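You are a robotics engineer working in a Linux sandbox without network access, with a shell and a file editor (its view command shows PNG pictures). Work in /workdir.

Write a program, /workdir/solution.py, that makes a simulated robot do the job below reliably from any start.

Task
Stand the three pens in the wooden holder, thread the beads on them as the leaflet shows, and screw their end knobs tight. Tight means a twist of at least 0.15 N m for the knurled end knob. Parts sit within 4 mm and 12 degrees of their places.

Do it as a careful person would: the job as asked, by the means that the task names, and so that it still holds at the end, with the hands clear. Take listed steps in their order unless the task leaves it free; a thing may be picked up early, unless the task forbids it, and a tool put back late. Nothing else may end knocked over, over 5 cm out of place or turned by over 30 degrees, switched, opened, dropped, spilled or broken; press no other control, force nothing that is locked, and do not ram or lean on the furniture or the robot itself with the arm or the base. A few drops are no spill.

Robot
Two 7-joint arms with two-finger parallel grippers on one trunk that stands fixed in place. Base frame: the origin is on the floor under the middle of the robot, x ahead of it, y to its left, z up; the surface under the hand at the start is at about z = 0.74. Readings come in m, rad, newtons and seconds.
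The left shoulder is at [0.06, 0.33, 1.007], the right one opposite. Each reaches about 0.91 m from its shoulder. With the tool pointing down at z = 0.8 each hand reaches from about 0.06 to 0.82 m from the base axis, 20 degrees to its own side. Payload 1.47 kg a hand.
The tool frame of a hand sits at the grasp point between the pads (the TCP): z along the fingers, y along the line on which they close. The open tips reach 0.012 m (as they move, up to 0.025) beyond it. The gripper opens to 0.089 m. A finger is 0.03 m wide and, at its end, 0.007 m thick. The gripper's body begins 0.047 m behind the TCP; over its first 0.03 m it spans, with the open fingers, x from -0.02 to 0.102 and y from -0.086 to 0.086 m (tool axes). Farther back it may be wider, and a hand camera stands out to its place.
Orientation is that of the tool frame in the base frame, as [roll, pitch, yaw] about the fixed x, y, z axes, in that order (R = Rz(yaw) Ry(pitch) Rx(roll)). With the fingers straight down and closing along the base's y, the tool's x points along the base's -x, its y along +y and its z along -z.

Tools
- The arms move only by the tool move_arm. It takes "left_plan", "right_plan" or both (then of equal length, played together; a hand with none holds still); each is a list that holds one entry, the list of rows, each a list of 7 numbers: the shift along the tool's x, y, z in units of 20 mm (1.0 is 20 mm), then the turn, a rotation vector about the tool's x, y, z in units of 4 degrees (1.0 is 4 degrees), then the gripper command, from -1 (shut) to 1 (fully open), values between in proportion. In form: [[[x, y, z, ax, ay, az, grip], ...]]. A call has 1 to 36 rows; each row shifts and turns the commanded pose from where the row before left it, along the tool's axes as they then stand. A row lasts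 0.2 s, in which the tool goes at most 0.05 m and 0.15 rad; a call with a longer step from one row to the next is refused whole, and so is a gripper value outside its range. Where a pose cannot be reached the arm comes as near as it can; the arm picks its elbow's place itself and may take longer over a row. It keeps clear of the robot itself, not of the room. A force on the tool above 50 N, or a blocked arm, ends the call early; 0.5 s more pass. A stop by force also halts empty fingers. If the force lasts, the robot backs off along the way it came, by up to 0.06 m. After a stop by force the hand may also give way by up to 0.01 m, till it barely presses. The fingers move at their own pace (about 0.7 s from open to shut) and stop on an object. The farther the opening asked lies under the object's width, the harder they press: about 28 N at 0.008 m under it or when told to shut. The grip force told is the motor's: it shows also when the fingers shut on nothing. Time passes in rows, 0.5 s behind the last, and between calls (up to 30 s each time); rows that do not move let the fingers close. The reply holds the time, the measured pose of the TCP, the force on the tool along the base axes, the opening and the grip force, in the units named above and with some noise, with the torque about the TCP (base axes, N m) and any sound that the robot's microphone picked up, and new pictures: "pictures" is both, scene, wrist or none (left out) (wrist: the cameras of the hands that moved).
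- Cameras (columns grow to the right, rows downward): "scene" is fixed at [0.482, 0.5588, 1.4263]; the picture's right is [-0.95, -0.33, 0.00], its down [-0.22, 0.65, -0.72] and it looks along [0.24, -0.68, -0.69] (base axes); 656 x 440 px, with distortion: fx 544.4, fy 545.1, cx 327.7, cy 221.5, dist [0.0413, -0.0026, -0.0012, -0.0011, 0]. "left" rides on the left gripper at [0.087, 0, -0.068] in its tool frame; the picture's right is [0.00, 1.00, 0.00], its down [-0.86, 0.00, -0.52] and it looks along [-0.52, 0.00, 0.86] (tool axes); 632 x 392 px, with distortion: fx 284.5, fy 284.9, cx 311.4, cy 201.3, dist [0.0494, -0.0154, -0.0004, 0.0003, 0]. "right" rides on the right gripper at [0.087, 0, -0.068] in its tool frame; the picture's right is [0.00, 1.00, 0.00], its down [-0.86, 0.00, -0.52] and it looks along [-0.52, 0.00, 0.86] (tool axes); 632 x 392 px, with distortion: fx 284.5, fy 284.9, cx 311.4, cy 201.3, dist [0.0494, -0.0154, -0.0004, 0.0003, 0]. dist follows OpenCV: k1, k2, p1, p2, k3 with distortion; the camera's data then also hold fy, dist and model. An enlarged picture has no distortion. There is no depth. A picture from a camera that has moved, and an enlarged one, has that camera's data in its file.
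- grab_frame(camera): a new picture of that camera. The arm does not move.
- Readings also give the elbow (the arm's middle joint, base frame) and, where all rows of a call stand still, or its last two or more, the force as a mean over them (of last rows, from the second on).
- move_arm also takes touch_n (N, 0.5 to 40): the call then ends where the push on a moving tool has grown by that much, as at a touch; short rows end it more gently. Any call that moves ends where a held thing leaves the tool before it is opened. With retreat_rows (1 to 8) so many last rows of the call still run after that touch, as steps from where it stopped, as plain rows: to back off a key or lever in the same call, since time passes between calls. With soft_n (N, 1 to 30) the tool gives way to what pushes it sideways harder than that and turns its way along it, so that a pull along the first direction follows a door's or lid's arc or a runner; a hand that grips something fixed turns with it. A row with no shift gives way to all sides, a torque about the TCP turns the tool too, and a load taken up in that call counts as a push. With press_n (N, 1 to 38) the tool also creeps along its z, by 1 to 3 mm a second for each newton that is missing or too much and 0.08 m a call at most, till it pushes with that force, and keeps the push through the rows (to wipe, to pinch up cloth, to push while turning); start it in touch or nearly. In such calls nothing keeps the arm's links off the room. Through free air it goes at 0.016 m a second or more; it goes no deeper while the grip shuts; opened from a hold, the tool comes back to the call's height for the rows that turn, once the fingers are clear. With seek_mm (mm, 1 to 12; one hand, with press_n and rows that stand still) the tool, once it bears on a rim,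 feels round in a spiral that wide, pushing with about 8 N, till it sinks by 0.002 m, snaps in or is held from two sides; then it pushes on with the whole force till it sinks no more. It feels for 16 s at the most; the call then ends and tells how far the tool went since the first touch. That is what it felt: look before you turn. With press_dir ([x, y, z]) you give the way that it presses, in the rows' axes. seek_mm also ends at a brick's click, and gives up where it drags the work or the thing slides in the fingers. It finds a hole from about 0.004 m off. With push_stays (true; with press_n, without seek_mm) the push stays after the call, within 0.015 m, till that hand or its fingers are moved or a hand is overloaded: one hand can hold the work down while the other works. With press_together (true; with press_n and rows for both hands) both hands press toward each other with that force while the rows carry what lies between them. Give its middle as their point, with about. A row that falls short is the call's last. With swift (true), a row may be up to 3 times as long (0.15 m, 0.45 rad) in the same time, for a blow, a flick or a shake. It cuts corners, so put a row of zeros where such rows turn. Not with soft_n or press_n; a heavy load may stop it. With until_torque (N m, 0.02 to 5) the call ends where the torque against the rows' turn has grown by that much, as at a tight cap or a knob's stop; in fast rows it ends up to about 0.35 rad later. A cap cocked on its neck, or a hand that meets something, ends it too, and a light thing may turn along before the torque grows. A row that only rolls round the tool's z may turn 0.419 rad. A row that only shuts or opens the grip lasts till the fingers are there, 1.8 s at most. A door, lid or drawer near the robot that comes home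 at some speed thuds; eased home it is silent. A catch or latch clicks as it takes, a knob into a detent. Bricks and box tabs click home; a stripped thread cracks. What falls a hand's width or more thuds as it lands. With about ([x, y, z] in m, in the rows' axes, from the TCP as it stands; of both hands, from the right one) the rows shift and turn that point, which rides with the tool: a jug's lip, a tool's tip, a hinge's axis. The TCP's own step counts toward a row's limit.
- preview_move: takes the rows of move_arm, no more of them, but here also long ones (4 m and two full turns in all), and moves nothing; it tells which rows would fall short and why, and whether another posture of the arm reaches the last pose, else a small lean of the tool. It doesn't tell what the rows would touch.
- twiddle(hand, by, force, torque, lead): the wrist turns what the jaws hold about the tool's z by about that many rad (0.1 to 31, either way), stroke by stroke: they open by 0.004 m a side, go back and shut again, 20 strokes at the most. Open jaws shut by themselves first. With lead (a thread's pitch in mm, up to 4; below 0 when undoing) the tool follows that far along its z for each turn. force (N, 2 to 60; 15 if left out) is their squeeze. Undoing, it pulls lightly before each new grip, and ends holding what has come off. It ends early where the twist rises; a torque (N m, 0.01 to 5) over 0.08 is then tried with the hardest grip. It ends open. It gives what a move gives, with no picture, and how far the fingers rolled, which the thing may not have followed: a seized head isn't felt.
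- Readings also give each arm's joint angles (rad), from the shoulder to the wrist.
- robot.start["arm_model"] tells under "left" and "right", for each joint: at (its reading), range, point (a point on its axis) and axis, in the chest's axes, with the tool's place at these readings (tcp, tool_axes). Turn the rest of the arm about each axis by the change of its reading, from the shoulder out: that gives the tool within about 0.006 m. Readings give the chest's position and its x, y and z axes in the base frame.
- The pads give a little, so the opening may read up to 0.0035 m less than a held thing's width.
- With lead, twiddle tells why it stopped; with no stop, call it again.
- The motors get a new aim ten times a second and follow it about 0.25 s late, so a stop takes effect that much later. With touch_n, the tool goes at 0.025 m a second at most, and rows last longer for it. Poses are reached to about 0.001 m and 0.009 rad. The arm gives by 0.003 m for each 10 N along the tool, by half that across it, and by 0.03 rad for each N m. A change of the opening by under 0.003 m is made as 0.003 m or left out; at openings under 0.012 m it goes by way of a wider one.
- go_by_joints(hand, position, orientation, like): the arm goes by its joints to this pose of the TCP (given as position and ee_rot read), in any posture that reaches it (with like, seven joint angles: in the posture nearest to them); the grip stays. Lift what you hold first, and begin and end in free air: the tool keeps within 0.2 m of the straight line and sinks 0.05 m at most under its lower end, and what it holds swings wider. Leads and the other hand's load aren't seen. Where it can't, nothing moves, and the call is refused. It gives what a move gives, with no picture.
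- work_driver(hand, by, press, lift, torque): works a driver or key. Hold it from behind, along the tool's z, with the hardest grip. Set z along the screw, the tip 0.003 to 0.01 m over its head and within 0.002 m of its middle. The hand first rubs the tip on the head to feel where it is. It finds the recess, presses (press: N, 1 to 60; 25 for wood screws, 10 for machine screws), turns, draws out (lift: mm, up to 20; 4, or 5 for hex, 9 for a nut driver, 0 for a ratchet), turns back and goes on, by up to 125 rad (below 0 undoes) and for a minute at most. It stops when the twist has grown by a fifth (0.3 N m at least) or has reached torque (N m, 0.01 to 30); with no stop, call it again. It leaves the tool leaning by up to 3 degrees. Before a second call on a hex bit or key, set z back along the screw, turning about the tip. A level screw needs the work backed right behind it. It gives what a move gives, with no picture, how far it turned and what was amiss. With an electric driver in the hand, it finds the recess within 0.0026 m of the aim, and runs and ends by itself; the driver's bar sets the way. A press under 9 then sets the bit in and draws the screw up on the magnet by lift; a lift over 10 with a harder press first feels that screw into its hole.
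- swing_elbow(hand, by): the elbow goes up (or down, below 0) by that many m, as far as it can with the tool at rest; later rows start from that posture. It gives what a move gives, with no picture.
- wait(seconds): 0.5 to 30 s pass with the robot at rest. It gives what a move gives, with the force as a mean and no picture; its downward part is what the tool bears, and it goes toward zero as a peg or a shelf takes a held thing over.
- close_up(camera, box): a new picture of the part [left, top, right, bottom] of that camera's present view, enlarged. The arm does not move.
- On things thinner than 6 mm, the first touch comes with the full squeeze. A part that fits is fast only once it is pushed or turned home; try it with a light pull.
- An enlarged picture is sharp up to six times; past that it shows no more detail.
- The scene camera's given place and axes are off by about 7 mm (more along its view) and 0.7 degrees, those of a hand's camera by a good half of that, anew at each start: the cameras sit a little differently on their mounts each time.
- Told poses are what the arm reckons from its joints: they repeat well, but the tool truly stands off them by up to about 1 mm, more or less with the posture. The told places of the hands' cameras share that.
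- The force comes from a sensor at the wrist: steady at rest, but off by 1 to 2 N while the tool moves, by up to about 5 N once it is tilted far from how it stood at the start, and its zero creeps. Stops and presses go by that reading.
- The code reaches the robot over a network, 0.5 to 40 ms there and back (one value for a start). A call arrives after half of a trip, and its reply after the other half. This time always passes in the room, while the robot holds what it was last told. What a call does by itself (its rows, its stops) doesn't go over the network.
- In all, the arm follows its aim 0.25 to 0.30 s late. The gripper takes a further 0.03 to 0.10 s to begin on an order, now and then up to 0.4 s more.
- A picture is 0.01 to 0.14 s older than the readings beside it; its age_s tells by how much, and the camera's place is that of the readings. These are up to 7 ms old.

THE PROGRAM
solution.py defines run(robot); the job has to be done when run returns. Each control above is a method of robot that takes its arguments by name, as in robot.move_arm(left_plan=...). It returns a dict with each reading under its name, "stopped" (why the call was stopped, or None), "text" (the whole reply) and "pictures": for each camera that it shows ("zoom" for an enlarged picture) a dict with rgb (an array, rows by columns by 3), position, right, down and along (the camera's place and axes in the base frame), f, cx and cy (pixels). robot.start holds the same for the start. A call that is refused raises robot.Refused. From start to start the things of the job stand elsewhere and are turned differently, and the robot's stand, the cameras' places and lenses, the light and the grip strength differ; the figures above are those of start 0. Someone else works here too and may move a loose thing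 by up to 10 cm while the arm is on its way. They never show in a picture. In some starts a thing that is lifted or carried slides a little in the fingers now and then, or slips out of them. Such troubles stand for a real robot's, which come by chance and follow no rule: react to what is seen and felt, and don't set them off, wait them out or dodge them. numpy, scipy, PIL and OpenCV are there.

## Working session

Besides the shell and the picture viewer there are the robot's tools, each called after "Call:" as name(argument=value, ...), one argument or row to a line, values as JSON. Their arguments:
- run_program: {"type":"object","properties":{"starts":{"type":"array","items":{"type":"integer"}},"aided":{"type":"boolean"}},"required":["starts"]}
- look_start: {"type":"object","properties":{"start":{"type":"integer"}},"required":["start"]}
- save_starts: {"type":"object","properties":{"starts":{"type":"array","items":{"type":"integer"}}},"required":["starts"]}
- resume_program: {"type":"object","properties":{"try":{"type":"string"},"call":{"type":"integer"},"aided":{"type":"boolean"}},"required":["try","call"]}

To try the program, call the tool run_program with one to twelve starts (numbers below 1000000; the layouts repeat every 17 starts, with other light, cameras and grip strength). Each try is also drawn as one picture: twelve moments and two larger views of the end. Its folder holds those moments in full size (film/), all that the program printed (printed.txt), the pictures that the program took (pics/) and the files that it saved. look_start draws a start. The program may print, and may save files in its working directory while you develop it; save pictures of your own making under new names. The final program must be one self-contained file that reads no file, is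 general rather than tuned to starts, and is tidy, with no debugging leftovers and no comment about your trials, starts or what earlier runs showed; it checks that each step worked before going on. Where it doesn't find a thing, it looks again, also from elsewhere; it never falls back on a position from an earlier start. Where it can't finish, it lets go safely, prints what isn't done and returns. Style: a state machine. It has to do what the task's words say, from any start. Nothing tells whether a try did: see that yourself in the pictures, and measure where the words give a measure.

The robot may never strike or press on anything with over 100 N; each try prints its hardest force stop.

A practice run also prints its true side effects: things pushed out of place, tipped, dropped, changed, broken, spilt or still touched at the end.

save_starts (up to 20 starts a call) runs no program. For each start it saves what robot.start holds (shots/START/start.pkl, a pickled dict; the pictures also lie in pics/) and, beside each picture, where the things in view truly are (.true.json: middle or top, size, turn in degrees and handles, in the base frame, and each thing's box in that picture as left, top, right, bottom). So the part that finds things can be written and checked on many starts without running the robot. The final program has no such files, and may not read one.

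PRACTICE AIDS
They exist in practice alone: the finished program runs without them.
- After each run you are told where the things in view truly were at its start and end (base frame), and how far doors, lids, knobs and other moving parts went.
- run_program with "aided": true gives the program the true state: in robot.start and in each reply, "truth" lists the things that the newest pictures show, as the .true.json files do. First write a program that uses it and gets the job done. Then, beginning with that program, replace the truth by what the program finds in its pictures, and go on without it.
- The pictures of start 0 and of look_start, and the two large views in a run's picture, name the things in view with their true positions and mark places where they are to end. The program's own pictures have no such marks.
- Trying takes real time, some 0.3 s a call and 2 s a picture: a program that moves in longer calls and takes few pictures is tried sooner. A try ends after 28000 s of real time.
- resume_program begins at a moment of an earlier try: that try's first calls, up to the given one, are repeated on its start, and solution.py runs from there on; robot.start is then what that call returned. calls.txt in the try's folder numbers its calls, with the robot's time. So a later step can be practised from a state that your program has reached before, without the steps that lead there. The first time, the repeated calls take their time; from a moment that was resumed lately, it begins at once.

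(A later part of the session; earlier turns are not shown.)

```bash
cd /workdir && cat dev/p6_bench.py
```

```text
# ------------------------------------------------------------------ the leaflet

BEAD_LAYERS = ((ROUND, 'round', ('white', 'orange', 'green')),
               (FLOWER, 'flower', ('red', 'white', 'yellow')),
               (ROUND, 'round', ('yellow', 'blue', 'pink')))
ROD_TOP = PEN_SEATED + PEN_LENGTH
STACK_FOOT = PEN_SEATED + COLLAR_TOP
THREAD_PITCH = 0.5 * MM
THREAD_TRAVEL = 3 * MM      # from where a knob's thread takes to where it meets the beads


class Part:
    """One step of the leaflet: what goes into or onto which hole. A pen has no shape or layer."""

    def __init__(self, name, colour, hole, shape=None, layer=None):
        self.name, self.colour, self.hole, self.shape, self.layer = name, colour, hole, shape, layer
        self.pose = None            # where it was last seen lying
        self.view = None            # and the picture of that
        self.near = None            # where to look for it first
        self.tried = []             # azimuths from which it could not be taken
        self.misses = 0             # how often it has missed its rod
        self.turned = 0.0           # how far a knob has been run down
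        self.placed = False         # it has been brought to its place and is to be looked for there
        self.done = False

    @property
    def seat(self):
        """The height of a threaded part's middle."""
        return STACK_FOOT + (self.layer + 0.5) * PART_HEIGHT

    @property
    def proud(self):
        """How far a knob still is above that."""
        return max(0.0, THREAD_TRAVEL - THREAD_PITCH * self.turned / (2 * np.pi)) if self.shape is KNOB else 0.0


def leaflet_steps():
    pens = list(zip(HOLES, PEN_COLOURS))
    parts = [Part(f'{colour} pen', colour, hole) for hole, colour in pens]
    for layer, (shape, kind, colours) in enumerate(BEAD_LAYERS):
        parts += [Part(f'{colour} {kind} bead', colour, hole, shape, layer) for hole, colour in zip(HOLES, colours)]
    return parts + [Part(f'knob of the {colour} pen', 'grey', hole, KNOB, 3) for hole, colour in pens]


# ------------------------------------------------------------------ the bench

WORK_SPOT = upright([0.415, 0.02, HOLDER_TOP], 16 * DEG)
LOW_TRAVEL = TABLE + 0.065
GRIP_DEPTH = 18 * MM        # how far past the TCP a bead's or knob's middle is held
OVERHEAD = 0.062            # with the hand this far back, its camera looks almost straight down on a thing
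PARKED_JOINTS = (0.0, -0.1, 0.0, 2.1, 0.0, 1.0, -0.4)
PLAY = 5 * MM               # between an open finger and the thing
PICK_PLAY = 3 * MM          # and where a neighbour may be near


class Bench:
    """What the robot knows of the table, and how its hands look at it and get about on it."""

    def __init__(self, robot):
        self.left, self.right = self.hands = Hand(robot, 'left'), Hand(robot, 'right')
        self.hand = self.left
        self.parts = leaflet_steps()
        self.holder = None
        self.holder_lost = False

    def other(self, hand):
        return self.left if hand is self.right else self.right

    @property
    def row(self):
        """The direction of the holder's row of holes, away from the robot."""
        return wrap(bearing(self.holder.R[:, 0]), np.pi)

    def on_axis(self, part, z):
        return at_height(self.holder(HOLES[part.hole]), z)

    # ---- getting about

    def obstacles(self):
        """Points (x, y, z, radius) that cover the holder and what stands in it."""
        grid = np.mgrid[-85:86:10, -37.5:38:12.5, -30:1:15].reshape(3, -1).T * MM
        points = [np.c_[self.holder(grid), np.zeros(len(grid))]]
        for part in self.parts:
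            if part.placed and part.shape:
                points.append([[*self.on_axis(part, part.seat), part.shape.radius]])
            elif part.placed:
                points.append([[*self.on_axis(part, z), 8 * MM if z < STACK_FOOT - 5 * MM else 3 * MM]
                               for z in np.arange(HOLDER_TOP, ROD_TOP, 5 * MM)])
        return np.vstack(points)

    def use(self, hand):
        """Let that hand work, with the other one out of its way."""
        self.park(self.other(hand))
        self.hand = hand

    def park(self, hand, ahead=0.55, aside=0.3):
        """Bring the hand aside by its joints, which keeps the elbow from swinging out."""
        spot = Pose([ahead, aside * hand.side, 0.99], tool_axes(-25 * DEG * hand.side, 10 * DEG))
        if norm(hand.aim.p - spot.p) > 0.02:
            hand.rise(spot.p[2])
            hand.unwind()
            if not hand.swing_to(spot, PARKED_JOINTS):
                hand.roll(hand.side * hand.read('joint angles')[6])
                self.travel(hand, spot)

    def travel(self, hand, target, floor=LOW_TRAVEL):
        """Go to the pose by the lowest way that keeps clear of the holder and the pens."""
        if target is None:
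            raise Trouble('the place is out of reach')
        hand.lift_elbow()
        obstacles = self.obstacles() if self.holder else None
        for z in np.arange(floor, 0.98, 0.015):
            stops = hand.raised(hand.aim, z), hand.raised(target, z), target
            if obstacles is None:
                break
            gaps = [hand.clearance(pose, obstacles) for pose in hand.path(stops, 0.012)]
            if min(gaps) >= min(gaps[0], gaps[-1], 0.022) - MM:
                break
        if abs(target.p[1]) > 0.38:
            hand.go(*stops, touch_n=10)     # so far out, a wall or a basket may be in the way
        else:
            hand.go(*stops)

    def come_sideways(self, hand, point, azimuth):
        """Go to the point with the fingers down, then raise them halfway towards the azimuth.

        Turning first and raising afterwards leaves the wrist above the hand, clear of the table.
        """
        self.travel(hand, Pose(point, tool_axes(azimuth)))
        hand.lift_elbow(0.37)
        hand.go(Pose(point, tool_axes(azimuth, 45 * DEG)))
        hand.lift_elbow(0.41)

    def room_around(self, hand, point, holder_counts):
        """Look at the table there; gives a function that tells how far some points are from any thing on it."""
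        aside = 0.5 * hand.side if hand.held else 0.0
        self.travel(hand, hand.viewpoint(at_height(point, TABLE), 0.0, 0.34, aside, -0.22, 10 * DEG))
        plan = Plan(hand.look(), TABLE, point - 0.22, point + 0.22, 2 * MM)
        busy = plan.edges() | ~plan.seen
        holder = plan.covered(np.vstack([holder_corners(self.holder, 0.02, z) for z in (0, -HOLDER_SIZE[2])]))
        busy = busy | holder if holder_counts else busy & ~holder
        room = cv2.distanceTransform((~busy).astype(np.uint8), cv2.DIST_L2, 3) * plan.step
        return lambda points: plan.at(room, points).min()

    def clear_spot(self, hand, wanted, size, shifts):
        """The pose nearest to the wanted one at which a patch of that size is bare table."""
        room = self.room_around(hand, wanted.p, holder_counts=wanted is not WORK_SPOT)
        patch = wanted(np.mgrid[-0.5:0.5:21j, -0.5:0.5:11j, 0:1].reshape(3, -1).T * [*size[:2], 0])

        def cost(shift):
            return norm(shift) + 20 * max(0.0, 0.014 - room(patch + shift))

        best = min((np.array([x, y, 0.0]) for x, y in itertools.product(*shifts)), key=cost)
        print('   spot', best, round(cost(best), 3), room(patch + best))  #DBG
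        if room(patch + best) < 2 * MM:
            raise Trouble('there is no bare place on the table')
        return wanted.shifted(best)

    # ---- the holder

    def calibrate_on_holder(self, hand, azimuth):
        """Look at the holes from several sides to learn how the camera sits; gives the pictures."""
        hand.opening = 0.02
        views = []
        for turned, distance, right in ((0, 0.28, 0), (0, 0.17, 0.6), (0, 0.17, -0.6), (-80, 0.16, 0), (80, 0.16, 0)):
            pose = hand.viewpoint(self.holder.p, azimuth + turned * DEG, distance, right)
            if pose:
                self.travel(hand, pose)
                views.append(hand.look(self.holder.p, 0.16))
        found = calibrate(views, self.holder)
        print('   calibration', hand.name, len(views), found and (found[0].p / MM, rotvec(found[0].R) / DEG, found[1].p, round(found[2] / MM, 2)))  #DBG
        if found is None or found[2] > 0.5 * MM:
            raise Trouble('the holes of the holder were not seen well')
        hand.fix, holder, _ = found
        self.holder = upright(at_height(holder.p, HOLDER_TOP), bearing(holder.R[:, 0]))
        for view in views:
            view.pose = view.told * hand.fix
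        return views

    def accept_holder(self, holder):
        """Take the new pose, keeping which end is which; gives how far the holder has moved."""
        before = self.holder or holder
        if holder.R[:, 0] @ before.R[:, 0] < 0:
            holder = holder * upright([0, 0, 0], np.pi)
        self.holder = holder
        return holder_shift(holder, before)

    def track_holder(self, hand, allowed=8 * MM):
        """Bring the holder's pose up to date from where the hand is."""
        holder = follow_holder(hand.look(), self.holder)
        if holder is None:
            self.holder_lost = True
            raise Trouble('the holder is not where it was')
        moved = self.accept_holder(holder)
        if moved > 1.5 * MM: print('   holder moved', round(moved / MM, 1))  #DBG
        if moved > allowed:
            raise Trouble('the holder was moved')

    def holder_is_handy(self):
        off = np.abs(self.holder.p - WORK_SPOT.p)
        return off[0] < 0.05 and off[1] < 0.1 and abs(self.row - bearing(WORK_SPOT.R[:, 0])) < 8 * DEG

    def plan_carry(self, spot):
        """The easiest hand, grip (in the holder's axes) and end pose to bring the holder to the spot."""
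        plans = []
        for hand, end, pitch, back, flip in itertools.product(
                self.hands, (0, np.pi), np.arange(0, 46, 15) * DEG, (0, 0.02, 0.04), (0, np.pi)):
            grip = Pose(-back * heading(end) - 7 * MM * UP, tool_axes(end, pitch))
            goal = spot * upright([0, 0, 0], flip)
            poses = [self.holder * grip, goal * grip]
            if all(hand.can_reach(pose.shifted(UP * lift)) for pose in poses for lift in (0, 0.06)):
                twists = [abs(hand.twist(pose)) for pose in poses]
                cost = pitch + 25 * back + 5 * hand.stretch(poses[0]) + 0.15 * sum(np.square(twists))
                plans.append((cost, hand, grip, goal))
        if not plans:
            raise Trouble('the holder is out of reach')
        return min(plans, key=lambda plan: plan[0])[1:]

    # ---- finding parts

    def lookouts(self, part):
        """Hands and the points to look at: where the part should be, its tray, then the whole table."""
        hand = self.right if part.shape in (ROUND, FLOWER) else self.left
        if part.near is not None:
            x, y = np.clip(part.near[:2], (0.38, -0.32), (0.8, 0.32))
            for nearer in (0.0, 0.08):
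                yield self.left if y > 0.05 else self.right if y < -0.05 else hand, np.array([x - nearer, y, TABLE])
        tray = 0.62 if part.shape else 0.7, 0.22
        for x, y in (tray, (0.5, 0.28), (0.36, 0.14), (0.68, 0.0), (0.5, 0.0), (0.78, 0.25)):
            for who in (hand, self.other(hand)):
                yield who, np.array([x, y * who.side, TABLE])

    def note_place(self, part):
        """Remember where the part lies, as the place to look first for it and for those of its tray."""
        part.near = part.pose.p if part.shape else part.pose([0, 0, 0.07])
        for other in self.parts:
            if other.near is None and other.shape is KNOB:
                if not part.shape and other.hole == part.hole:
                    other.near = part.pose([0, 0, -0.035])
            elif other.near is None and bool(other.shape) == bool(part.shape):
                other.near = part.near

    def hidden_by_pens(self, eye, point):
        """Whether a standing pen or its beads are in front of that point."""
        tops = self.obstacles()
        tops = tops[tops[:, 3] > 0]
        aside = np.linalg.norm(np.cross(tops[:, :3] - eye, unit(point - eye)), axis=1)
        return bool(np.any(aside < tops[:, 3] + 2 * MM))

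    def on_top_or_table(self, view, spot):
        """Where a part that shows at this spot of the table is: there, or on the holder in front of it."""
        on_top = view.on_level(view.project(spot), HOLDER_TOP + PART_HEIGHT / 2)
        return on_top if np.all(np.abs(self.holder.local(on_top)[:2]) < HOLDER_SIZE[:2] / 2) else spot

    def see_pen(self, hand, part):
        """Each pose at which the pen seems to lie, with the picture of it."""
        for middle, yaw in pen_spots(hand.look(), part.colour):
            if self.hidden_by_pens(hand.camera.p, middle) or not within_reach(middle):
                continue
            view = hand.look(middle, 0.19)
            fit = max((fit_lying_pen(view, lying_pen(view.on_level(view.project(middle), z), yaw + half))
                       for half in (0, np.pi) for z in (PEN_ON_RAILS, TABLE + 7 * MM)), key=lambda fit: fit.share)
            if rod_contrast(view, end_for_end(fit.pose)) > rod_contrast(view, fit.pose):
                fit = fit_lying_pen(view, end_for_end(fit.pose))
            print('   candidate', middle, fit.pose.p, fit.pose.axis, rounded(fit.support), round(rod_contrast(view, fit.pose), 2))  #DBG
            if (fit.support.get('barrel', 0) > 0.5 and rod_contrast(view, fit.pose) > 0.08
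                    and pen_colour(view, fit.pose) == part.colour):
                yield fit.pose, view

    def candidates(self, hand, part, around):
        if part.shape is KNOB:
            yield from filter(within_reach, outline_spots(hand.look(around, 0.15), KNOB))
        yield from likely_spots(hand.look(), part.colour)

    def see_turned(self, hand, part, around):
        """Each pose at which the bead or knob seems to lie, with the picture of it."""
        tried = []
        for spot in self.candidates(hand, part, around):
            if self.hidden_by_pens(hand.camera.p, spot) or any(norm(spot - old) < 8 * MM for old in tried):
                continue
            tried.append(spot)
            view = hand.look(spot, 0.08)
            pose = identify(view, part.shape, self.on_top_or_table(view, spot))
            if pose and (part.shape is KNOB or colour_at(view, pose.p) == part.colour):
                yield part.shape.best_way_up(pose), view

    # ---- planning grasps

    def pen_grasp(self, hand, part, backwards=False):
        """The tool pose on a lying pen, or None. It leans so that the wrist is high once the pen is upright."""
        pen = part.pose
        on_rails = pen([0, 0, 0.05])[2] > PEN_ON_RAILS - 4 * MM and abs(pen.axis[2]) < 0.08 and len(part.tried) % 2 == 0
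        along, depth, most = (55 * MM, 15 * MM, 12) if on_rails else (66 * MM, 20 * MM, 2)
        way = -pen.axis if backwards else pen.axis
        obstacles = self.obstacles()
        for lean in np.arange(most, -2, -1) * DEG:
            axes = tool_axes(bearing(way), np.arcsin(way[2]) - lean)
            grasp = Pose(pen([0, 0, along]) - axes[:, 2] * depth, axes)
            if hand.can_reach(grasp, 3 * MM) and hand.clearance(grasp, obstacles, 0.026) > 2 * MM:
                return grasp
        return None

    def turned_grasp(self, hand, part):
        """The best tool pose on a bead or knob, or None. A toppled one is taken by the fingers' corners.

        Where no grasp suits the way it lies, any that gets it out into the open will do.
        """
        pose = part.pose
        around = hand.outward(pose.p) / 2 + np.arange(24) * 15 * DEG
        if pose.axis[2] > 0.9:
            azimuths = bearing(pose.R[:, 0]) + (18 + np.arange(10) * 36) * DEG if part.shape.petals else around
            ways = itertools.product(azimuths, (0.0, 9 * MM, -9 * MM), np.array([0, 10, -10, 20]) * DEG)
        elif pose.axis[2] < -0.9:
            ways = itertools.product(around, [-10 * MM], [0.0])
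        else:
            ends = (1, -1) if part.shape is not KNOB and pose.axis[2] < 0.35 else (1,)
            ways = [(bearing(end * pose.axis), -10 * MM, 0.0) for end in ends]
        anyhow = itertools.product(around, (0.0, 10 * MM, -10 * MM), np.array([0, 15, -15, 30, -30]) * DEG)
        return self.best_grasp(hand, part, [(0.0, *way) for way in ways] + [(1.8, *way) for way in anyhow])

    def best_grasp(self, hand, part, ways):
        """Of these ways (drawback, azimuth, place across the fingers, pitch), the one with the most room."""
        pose = part.pose
        half = part.shape.half_width(pose) + PICK_PLAY
        plan = Plan(part.view, pose.p[2], pose.p - 0.04, pose.p + 0.04, 0.5 * MM)
        busy = plan.things() & ~plan.covered(pose(1.25 * part.shape.surface[::23]))
        ends = np.array([[x, side * (half + y), FINGERTIP] for x in np.linspace(-17, 17, 19) * MM
                         for y in np.linspace(-1, 11, 7) * MM for side in (1, -1)])
        floor = pose(part.shape.surface)[:, 2].min() + 2.5 * MM
        obstacles, best = self.obstacles(), (np.inf, None)
        for cost, azimuth, aside, pitch in ways:
            axes = tool_axes(azimuth, pitch)
            grasp = Pose(pose.p - axes @ [aside, 0, GRIP_DEPTH], axes)
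            lift = max(0.0, floor - grasp(ends)[:, 2].min())
            grasp = grasp * Pose([0, 0, -lift])
            cost += (0.25 * abs(wrap(azimuth - hand.outward(pose.p) / 2)) + 60 * abs(aside) + 4 * abs(pitch)
                     + 6 * np.sqrt(plan.at(busy, grasp(ends)).mean())
                     + 2 * sum(abs(wrap(azimuth - old, np.pi)) < 25 * DEG for old in part.tried))
            if (cost < best[0] and lift < 4.5 * MM and hand.can_reach(grasp)
                    and min(hand.clearance(grasp.shifted(UP * z), obstacles, 2 * half) for z in (0, 0.025)) > 1.5 * MM):
                best = cost, grasp
        return best[1]

    def grasp_for(self, hand, part):
        if part.shape:
            return self.turned_grasp(hand, part)
        return self.pen_grasp(hand, part) or self.pen_grasp(hand, part, backwards=True)

    # ---- measuring

    def refit_pen(self, hand, part):
        view = hand.look(part.pose([0, 0, 0.065]), 0.15)
        fits = [fit_lying_pen(view, part.pose * Pose(UP * slide)) for slide in (0.0, 16 * MM, -16 * MM)]
        fit = next((fit for fit in fits if fit.share > 0.8), None)
        if fit is None:
            fit = max(fits[0], fit_slanted_pen([part.view, view], part.pose), key=lambda fit: fit.share)
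        print('   pen', round(fit.share, 2), fit.pose.axis, (fit.pose.p - part.pose.p) / MM, rounded(fit.support))  #DBG
        other_way = rod_contrast(view, end_for_end(fit.pose)) > rod_contrast(view, fit.pose)
        if fit.support.get('barrel', 0) < 0.5 or other_way:
            raise Trouble(f'the {part.name} is not where it was')
        part.pose = fit.pose

    def refit_turned(self, hand, part, earlier=None):
        """Bring a lying part's pose up to date, with an earlier picture for its height; gives the picture."""
        view = hand.look(part.pose.p, 0.04)
        standing = part.pose.axis[2] > 0.9
        orientations = [part.pose.R] + ([] if standing or earlier else part.shape.toppled())
        fit = fit_resting(view, part.shape, part.pose.p, orientations, 4 * MM if earlier else 8 * MM)
        print('   part', (fit.pose.p - part.pose.p) / MM, fit.pose.p / MM, fit.pose.axis, round(fit.match, 2))  #DBG
        if fit.match < 0.4:
            raise Trouble(f'the {part.name} is not where it was')
        if earlier:
            unsure = spread(2, 2, 2, 0.2 if standing else 5, 5 if part.shape.petals else 0.01)
            fit = Fit([earlier, view], part.shape, fit.pose, unsure, behind_fingers, reaches=(12, 7, 4, 3, 2))
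        part.pose = upright(fit.pose.p, bearing(fit.pose.R[:, 0])) if standing else part.shape.best_way_up(fit.pose)
        return view

    def measure_pen(self, hand, part):
        """Bring up to date how the pen lies in the fingers."""
        view = hand.look()
        was = view.tool * hand.held
        rolled = np.interp(hand.width / MM, (12.0, 12.9, 13.4), (30, 20, 0)) * DEG
        start, _ = search(view, pen_outline, was * upright([0, 0, 0], rolled), spread(3, 0.5, 6, 0.01, 0.01), 12 * MM,
                          behind_fingers)
        unsure = [2 * MM, MM, 5 * MM, 0.5 * DEG, 5 * DEG, 2 * DEG]
        fit = Fit([view], pen_outline, start, unsure, behind_fingers, reaches=(10, 7, 4, 3, 2))
        d = was.inverse() * fit.pose  #DBG
        print('   held pen', d.p / MM, rotvec(d.R) / DEG, rounded(fit.support), hand.width)  #DBG
        if fit.share < 0.55 or not hand.holding:
            hand.unsure = True
            raise Trouble(f'the {part.name} has slid in the fingers')
        held = view.tool.inverse() * fit.pose
        hand.held = Pose(held.p, frame_along(held.axis, [0, 0, -1]))

    def measure_turned(self, hand, part):
        """Bring up to date how the bead or knob sits in the fingers."""
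        view = hand.look(hand.pose(hand.held.p), 0.04)
        fit = fit_held(view, part.shape, view.tool * hand.held)
        held = view.tool.inverse() * fit.pose
        print('   held', held.p / MM, hand.held.p / MM, held.axis, round(fit.match, 2), hand.width)  #DBG
        if fit.match < 0.4 or not hand.holding:
            hand.unsure = True
            raise Trouble(f'the {part.name} has slid in the fingers')
        # One picture tells the direction well and the distance poorly, so the least slide is assumed.
        ray = unit(held.p - view.tool.local(view.eye))
        slid = (held.p - hand.held.p) * [1, 0, 1]
        doubt = 1 / (1 + (0.3 + norm(np.cross(slid, ray)) / MM) ** 2)
        tilted = angle_between(held.axis, hand.held.axis) > 3.5 * DEG
        hand.held = Pose(held.p - doubt * (slid @ ray) * ray, held.R if tilted else hand.held.R)

    def see_rod(self, hand, part):
        """Where the top of the part's rod is."""
        guess = upright(self.on_axis(part, ROD_TOP))
        view = hand.look(guess.p, 0.03)

        def outline(eye):
            return rod_outline(eye, min(ROD_TOP - part.seat + PART_HEIGHT / 2, 15 * MM))

        pose, _ = search(view, outline, guess, spread(3, 3, 0.01, 0.01, 0.01), 7 * MM)
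        fit = Fit([view], outline, pose, spread(1, 1, 0.1, 1, 0.01), reaches=(4, 3, 2))
        print('   rod', (fit.pose.p - guess.p) / MM, rounded(fit.support))  #DBG
        if fit.share < 0.66:
            raise Trouble('the rod is not in sight')
        return fit.pose.p

    def off_the_beads(self, hand, part):
        """How far the held knob is from the axis of the bead beneath it."""
        beneath = at_height(hand.pose(hand.held.p), part.seat - PART_HEIGHT)
        view = hand.look(beneath, 0.045)
        fit = fit_resting(view, ROUND, beneath, ROUND.standing(), 6 * MM)
        print('   beneath', (view.on_level(view.project(fit.pose.p), beneath[2]) - beneath) / MM, rounded(fit.support))  #DBG
        return norm(view.on_level(view.project(fit.pose.p), beneath[2]) - beneath)

    def see_standing(self, hand, part):
        """Whether a pen stands home in the part's hole, and not on its rim."""
        pen = Pose(self.on_axis(part, PEN_SEATED), self.holder.R)
        view = hand.look(pen([0, 0, 0.085]), 0.13)
        home, caught = (fit_standing_pen(view, pen.shifted(UP * z)) for z in (0.0, ON_RIM))
        print('   standing', (home.pose.p - pen.p) / MM, rounded(home.support), (caught.pose.p - pen.p) / MM, rounded(caught.support))  #DBG
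        collar = home.support.get('collar', 0)
        return home.support.get('barrel', 0) > 0.55 and collar > max(0.55, caught.support.get('collar', 0))

    def see_threaded(self, hand, part):
        """The pose of the bead or knob on its rod, or None. In doubt the hand looks from further sides."""
        seat = self.on_axis(part, part.seat + part.proud)
        aside = np.copysign(70 * DEG, hand.twist(hand.aim))
        for angle in (0.0, aside, aside):
            hand.roll(angle)
            fit = fit_resting(hand.look(seat, 0.045), part.shape, seat, part.shape.standing(), 6 * MM)
            print('   threaded', (fit.pose.p - seat) / MM, round(fit.match, 2), rounded(fit.support))  #DBG
            if fit.match > 0.45 and norm(fit.pose.p - seat) < 8 * MM:
                return fit.pose
        return None
```

```bash
cd /workdir && cat dev/p4_parts.py
```

```text
# ------------------------------------------------------------------ beads and knobs
# Their pose is their middle, with z along the bore.

BEAD_COLOURS = ('white', 'pink', 'red', 'orange', 'yellow', 'green', 'blue')
PART_HEIGHT = 16 * MM
TRAY_FLOOR = TABLE + 4 * MM
PETAL_CENTRE = 0.517        # a petal is a circle around this share of the flower's radius


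class Turned:
    """The outline of a bead or knob, from its profile (radius, z) and the rings on it, in mm."""

    def __init__(self, profile, rings, petals=0):
        profile = np.array(profile, float) * MM
        self.rings, self.petals = rings, petals
        self.radius = profile[:, 0].max()
        steps = np.linspace(0, len(profile) - 1, 25)
        radius, z = (np.interp(steps, np.arange(len(profile)), column)[:, None] for column in profile.T)
        a = np.arange(180) * 2 * DEG
        if petals:
            off = wrap(a, 2 * np.pi / petals)
            along, across = PETAL_CENTRE * np.cos(off), PETAL_CENTRE * np.sin(off)
            radius = radius * (along + np.sqrt((1 - PETAL_CENTRE) ** 2 - across ** 2))
        self.surface = np.stack([radius * np.cos(a), radius * np.sin(a), z + 0 * a], -1).reshape(-1, 3)

    def half_width(self, pose):
        """Half the gap that the fingers need round it at that pose."""
        return self.radius if abs(pose.axis[2]) > 0.9 else np.linalg.norm(self.surface, axis=1).max()

    def best_way_up(self, pose):
        """The same pose, but with a bead's axis upward: its two ends are alike."""
        return other_way_up(pose) if self is not KNOB and pose.axis[2] < 0 else pose

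    def __call__(self, eye):
        return self.silhouette(eye) + self.marks(eye)

    def marks(self, eye):
        return [ring(name, radius * MM, z * MM, 20) for name, radius, z, widest in self.rings
                if angle_between(eye - UP * z * MM, UP * z) < widest * DEG]

    def silhouette(self, eye, sectors=100):
        seen = self.surface @ frame_along(eye)
        flat = seen[:, :2] / (norm(eye) - seen[:, 2:])
        sector = (np.arctan2(flat[:, 1], flat[:, 0]) / (2 * np.pi) * sectors + sectors).astype(int) % sectors
        order = np.lexsort((np.linalg.norm(flat, axis=1), sector))
        rim = self.surface[order[np.r_[np.diff(sector[order]) > 0, True]]]
        return [('rim', rim[::2], unit(np.roll(rim, -1, 0) - np.roll(rim, 1, 0))[::2])]

    def standing(self):
        return [turn(UP * yaw) for yaw in (np.arange(6) * 12 * DEG if self.petals else [0.0])]

    def toppled(self):
        """Every other way in which it may have come to rest."""
        tilts = {ROUND: (30, 50, 70, 90), FLOWER: (90,), KNOB: (90, 135, 180)}[self]
        return [frame_along(heading(yaw) * np.sin(tilt * DEG) + UP * np.cos(tilt * DEG), UP) @ spin
                for tilt in tilts for yaw in np.arange(16 if tilt < 180 else 1) * 22.5 * DEG
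                for spin in self.standing()[::3]]


def both_ends(*rings):
    return [(name, radius, end * z, widest) for end in (1, -1) for name, radius, z, widest in rings]


BORE = both_ends(('mouth', 3.35, 8.0, 70), ('bore', 2.12, 6.85, 40))
ROUND = Turned([(9.5 * np.cos(a), 9.5 * np.sin(a)) for a in np.linspace(-1, 1, 25)],
               BORE + both_ends(('flat', 5.27, 8.0, 70)))
FLOWER = Turned([(7.75, -8), (11.13, -6), (11.6, -3), (11.94, 0), (11.6, 3), (11.13, 6), (7.75, 8)], BORE, petals=5)
KNOB = Turned([(6.3, -8), (6.9, -7.4), (6.9, 2.85), (6.7, 4.05), (2.96, 8)],
              [('flat', 2.96, 8, 70), ('shoulder', 6.7, 4.05, 45)])


def within_reach(point):
    """Whether the point is on that part of the table where a hand has room to work."""
    return 0.3 < point[0] < 0.88 and abs(point[1]) < 0.475


def peaks(score, least, apart, count):
    """The (row, column) of the highest tops of a map."""
    tops = np.argwhere((score >= cv2.dilate(score, np.ones((apart, apart), np.uint8))) & (score > least))
    return sorted(tops, key=lambda top: -score[tuple(top)])[:count]


def lumps(plan, cell_map, least, count):
    """The places where the map is high on a patch of about a bead's size and low all round it."""
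    r = np.hypot(*np.mgrid[-11:12, -11:12]) * plan.step
    disc, around = r < 8.5 * MM, (r > 16 * MM) & (r < 22 * MM)
    kernel = (disc / disc.sum() - 2 * around / around.sum()).astype(np.float32)
    score = cv2.filter2D(np.where(plan.seen, cell_map, 0.15).astype(np.float32), -1, kernel)
    spots = [plan.point(top[::-1]) for top in peaks(score * plan.seen, least, 11, 3 * count)]
    return [spot for spot in spots if within_reach(spot)][:count]


def likely_spots(view, colour):
    """Where a part of that colour may lie: patches of the colour, then small things not unlike it."""
    plan = Plan(view, TRAY_FLOOR + 10 * MM, *DESK, step=2 * MM)
    unlike = np.linalg.norm(cv2.blur(plan.tint, (5, 5))[..., 1:] - TINTS[colour], axis=-1)
    things = [spot for spot in lumps(plan, plan.edges(), 0.2, 25) if plan.at(unlike, spot[None])[0] < 0.45]
    return (lumps(plan, likeness(plan.tint, colour), 0.15, 4) if colour in BEAD_COLOURS else []) + things[:6]


def outline_spots(view, shape):
    """Where in an enlarged picture the standing shape's outline matches."""
    z = TRAY_FLOOR + PART_HEIGHT / 2
    middle = view.on_level(view.size / 2, z)
    shrink = int(np.clip(round(view.scale(middle) * 0.4 * MM), 1, 3))
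    total, shifts = Trace(view, shape, Pose(middle)).match_map(view.size[0] / 2, shrink)
    tops = peaks(total, 0.25, int(view.scale(middle) * 16 * MM / shrink), 3)
    return [view.on_level(view.size / 2 + shifts[top[::-1]], z) for top in tops]


def fit_upright(view, shape, start, reach):
    """A fit that keeps about the height and the axis of `start`."""
    found, _ = search(view, shape, start, spread(5, 5, 5, 0.01, 0.01), reach, behind_fingers)
    poses = Pose(view.on_level(view.project(found.p), start.p[2]), start.R), start
    return max((Fit([view], shape, pose, spread(3, 3, 3, 1, 10 if shape.petals else 0.01), behind_fingers)
                for pose in poses), key=lambda fit: fit.score)


def fit_tilted(view, shape, start, reach):
    """A fit whose place is first taken from the silhouette, and its tilt from the rings inside it."""
    pose, _ = search(view, shape.silhouette, start, spread(2, 2, 3, 0.01, 0.01), reach, behind_fingers)
    if shape.marks(pose.local(view.eye)):
        pose, _ = search(view, shape.marks, pose, spread(0.01, 0.01, 0.01, 10, 0.01), 1.5 * MM, behind_fingers)
    return Fit([view], shape, pose, spread(1.5, 1.5, 3, 5, 5 if shape.petals else 0.01), behind_fingers)


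def fit_resting(view, shape, point, orientations, reach):
    """The best fit of a shape that rests near that point in one of these orientations."""
    fits = [(fit_upright if axes[2, 2] > 0.99 else fit_tilted)(view, shape, Pose(point, axes), reach)
            for axes in orientations]
    return max(fits, key=lambda fit: fit.merit)


def fit_held(view, shape, was):
    """The best fit of a shape that was at that pose in the fingers and may have slid or tipped since."""
    tilts = [heading(way) * size * DEG for size, count in ((0, 1), (12, 8), (24, 12), (38, 12))
             for way in np.arange(count) * 2 * np.pi / count]
    fits = [fit_tilted(view, shape, Pose(was.p, turn(view.tool.R @ tilt) @ was.R), 8 * MM) for tilt in tilts]
    return max(fits, key=lambda fit: fit.score + 2 * (fit is fits[0]))


def colour_at(view, point):
    """The name of the colour of the bead at that point."""
    facing = Pose(point, frame_along(view.eye - point))
    points = np.vstack([ring('', radius * MM, 0.0, 16)[1] for radius in (4, 5.5, 7)])
    tint = np.median(view.tint(sample(view.blurred(1.1), view.project(facing(points))[None])[0]), 0)
    likes = {colour: float(likeness(tint, colour)) for colour in BEAD_COLOURS}
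    print('      tint', tint, max(likes, key=likes.get), round(max(likes.values()), 2))  #DBG
    return max(likes, key=likes.get) if max(likes.values()) > 0.001 else None


def identify(view, shape, point):
    """The pose of the part near that point if it has that shape, be it standing or toppled."""
    shapes = ROUND, FLOWER, KNOB
    fits = [(rival, fit_resting(view, rival, point, rival.standing(), 13 * MM)) for rival in shapes]
    if max(fit.match for _, fit in fits) < 0.7:
        fits += [(rival, fit_resting(view, rival, point, rival.toppled(), 13 * MM)) for rival in shapes]
    best, fit = max(fits, key=lambda pair: pair[1].merit)
    print('   candidate', point, [(round(f.match, 2), round(f.score)) for _, f in fits], fit.pose.p, fit.pose.axis)  #DBG
    return fit.pose if best is shape and fit.match > 0.6 and fit.count > 25 else None


# ------------------------------------------------------------------ pens
# A pen's pose is its tip, with z towards the rod and two corners of the barrel along y.

PEN_COLOURS = ('pink', 'teal', 'purple')        # left to right, seen from the holder's lettered side
BARREL = 13 * MM, 82 * MM
COLLAR_TOP = 86 * MM
PEN_LENGTH = 140 * MM
PEN_SEATED = TABLE + 6 * MM         # height of the tip in the holder
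ON_RIM = HOLDER_TOP - PEN_SEATED - BARREL[0]      # how much higher it is with the barrel on the hole's rim
PEN_ON_RAILS = TABLE + 18 * MM      # height of its axis
PEN_CORNERS = np.vstack([hexagon(12 * MM, z) for z in BARREL] + [[0, 0, 0], [0, 0, PEN_LENGTH]])


def pen_outline(eye):
    corners = hexagon(12 * MM)
    facing = [np.dot(eye - corners[i], corners[i] + corners[i - 1]) > 0 for i in range(6)]
    edges = flanks('rod', 1.5 * MM, COLLAR_TOP + 8 * MM, PEN_LENGTH - 2 * MM, eye, 7)
    for i in range(6):
        if facing[i] != facing[(i + 1) % 6]:
            edges.append(line('barrel', corners[i] + UP * (BARREL[0] + 2 * MM), corners[i] + UP * BARREL[1], 20))
        if facing[i]:
            for z, shrink in ((BARREL[0] - MM, 0.85), (BARREL[1], 1.0)):
                edges.append(line('end', shrink * corners[i - 1] + UP * z, shrink * corners[i] + UP * z, 3))
    if eye[2] > COLLAR_TOP + 10 * MM:
        edges.append(ring('collar', 5.6 * MM, COLLAR_TOP, 12))
    for side in (1, -1):
        across = heading(bearing(eye) + side * np.pi / 2)
        edges.append(line('cone', across * 0.6 * MM, across * 4.4 * MM + UP * 10 * MM, 5))
    return edges


def pen_spots(view, colour):
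    """Middle and direction of each barrel-sized patch of that colour."""
    plan = Plan(view, PEN_ON_RAILS, *DESK, step=2 * MM)
    like = np.sqrt(likeness(plan.tint, colour)) * plan.seen
    rows, columns = np.mgrid[-26:27, -26:27] * plan.step
    yaws, scores = np.arange(0, 180, 4) * DEG, []
    for yaw in yaws:
        along = np.abs(columns * np.cos(yaw) + rows * np.sin(yaw))
        across = np.abs(rows * np.cos(yaw) - columns * np.sin(yaw))
        inside = (along < 35 * MM) & (across < 6.5 * MM)
        around = (along < 48 * MM) & (across < 20 * MM) & ((along > 38 * MM) | (across > 10 * MM))
        scores.append(cv2.filter2D(like, -1, (inside / inside.sum() - 2 * around / around.sum()).astype(np.float32)))
    return [(plan.point(top[::-1]), yaws[np.argmax(scores, 0)[tuple(top)]])
            for top in peaks(np.max(scores, 0), 0.25, 25, 3)]


def lying_pen(middle, yaw):
    return Pose(middle - heading(yaw) * np.mean(BARREL), frame_along(heading(yaw), UP))


def fit_lying_pen(view, pen):
    pose, _ = search(view, pen_outline, pen, spread(0.01, 6, 6, 0.01, 0.01), 8 * MM, behind_fingers)
    return Fit([view], pen_outline, pose, [6 * MM, 4 * MM, 4 * MM, 4 * DEG, 1.5 * DEG, 2 * DEG], behind_fingers,
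               reaches=(10, 7, 4, 3, 2))


def fit_slanted_pen(views, pen):
    """The best fit, in pictures from two places, of a pen that may lie with one end up."""
    middle, fits = Pose([0, 0, np.mean(BARREL)]), []
    for slant in np.arange(-12, 13, 6) * DEG:
        pose = pen * middle * Pose([0, 0, 0], turn([0, slant, 0])) * middle.inverse()
        for view in views:
            pose, _ = search(view, pen_outline, pose, spread(6, 6, 6, 0.01, 0.01), 8 * MM, behind_fingers)
        fits.append(Fit(views, pen_outline, pose, spread(6, 4, 4, 4, 5), behind_fingers, reaches=(10, 10, 7, 4, 3, 2)))
    return max(fits, key=lambda fit: fit.share)


def end_for_end(pen):
    return lying_pen(pen([0, 0, np.mean(BARREL)]), bearing(-pen.axis))


def rod_contrast(view, pen):
    """How clearly a thin line shows where this pose has the rod."""
    across, along = np.meshgrid(np.arange(-7, 7.1, 0.5) * MM, np.arange(COLLAR_TOP + 5 * MM, PEN_LENGTH, 2 * MM))
    points = pen(along[..., None] * UP) + across[..., None] * unit(np.cross(pen.axis, view.eye - pen.p))
    uv = view.project(points)
    seen = (view.inside(uv) & ~behind_fingers(view, points)).all(1)
    if seen.sum() < 5:
        return 0.0
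    tone = sample(view.tones(0.8)[..., 0], uv[seen])
    return float(np.abs(np.median(2 * tone[:, 10:-10] - tone[:, 5:-15] - tone[:, 15:-5], 0)).max())


def pen_colour(view, pen):
    """Which pen's colour the barrel has."""
    points = pen(np.outer(np.linspace(0.02, 0.075, 12), UP))
    tint = np.median(view.tint(sample(view.blurred(1.1), view.project(points)[None])[0]), 0)
    return min(PEN_COLOURS, key=lambda colour: norm(tint[1:] - TINTS[colour]))


def fit_standing_pen(view, pen):
    def hidden(view, points):
        return behind_fingers(view, points) | (points[:, 2] < HOLDER_TOP + 2 * MM)

    pose, _ = search(view, pen_outline, pen, spread(3, 3, 3, 0.01, 0.01), 5 * MM, hidden)
    return Fit([view], pen_outline, pose, spread(1.5, 1.5, 4, 1, 4), hidden, prior=pen)


def rod_outline(eye, length):
    """The top `length` of a rod, in axes at its top."""
    edges = [ring('top', 0.85 * MM, 0.0, 12), ring('edge', 1.5 * MM, -0.7 * MM, 10, bearing(eye) + np.pi / 2, np.pi)]
    return edges + flanks('rod', 1.5 * MM, -length, -1.5 * MM, eye, 10)
```

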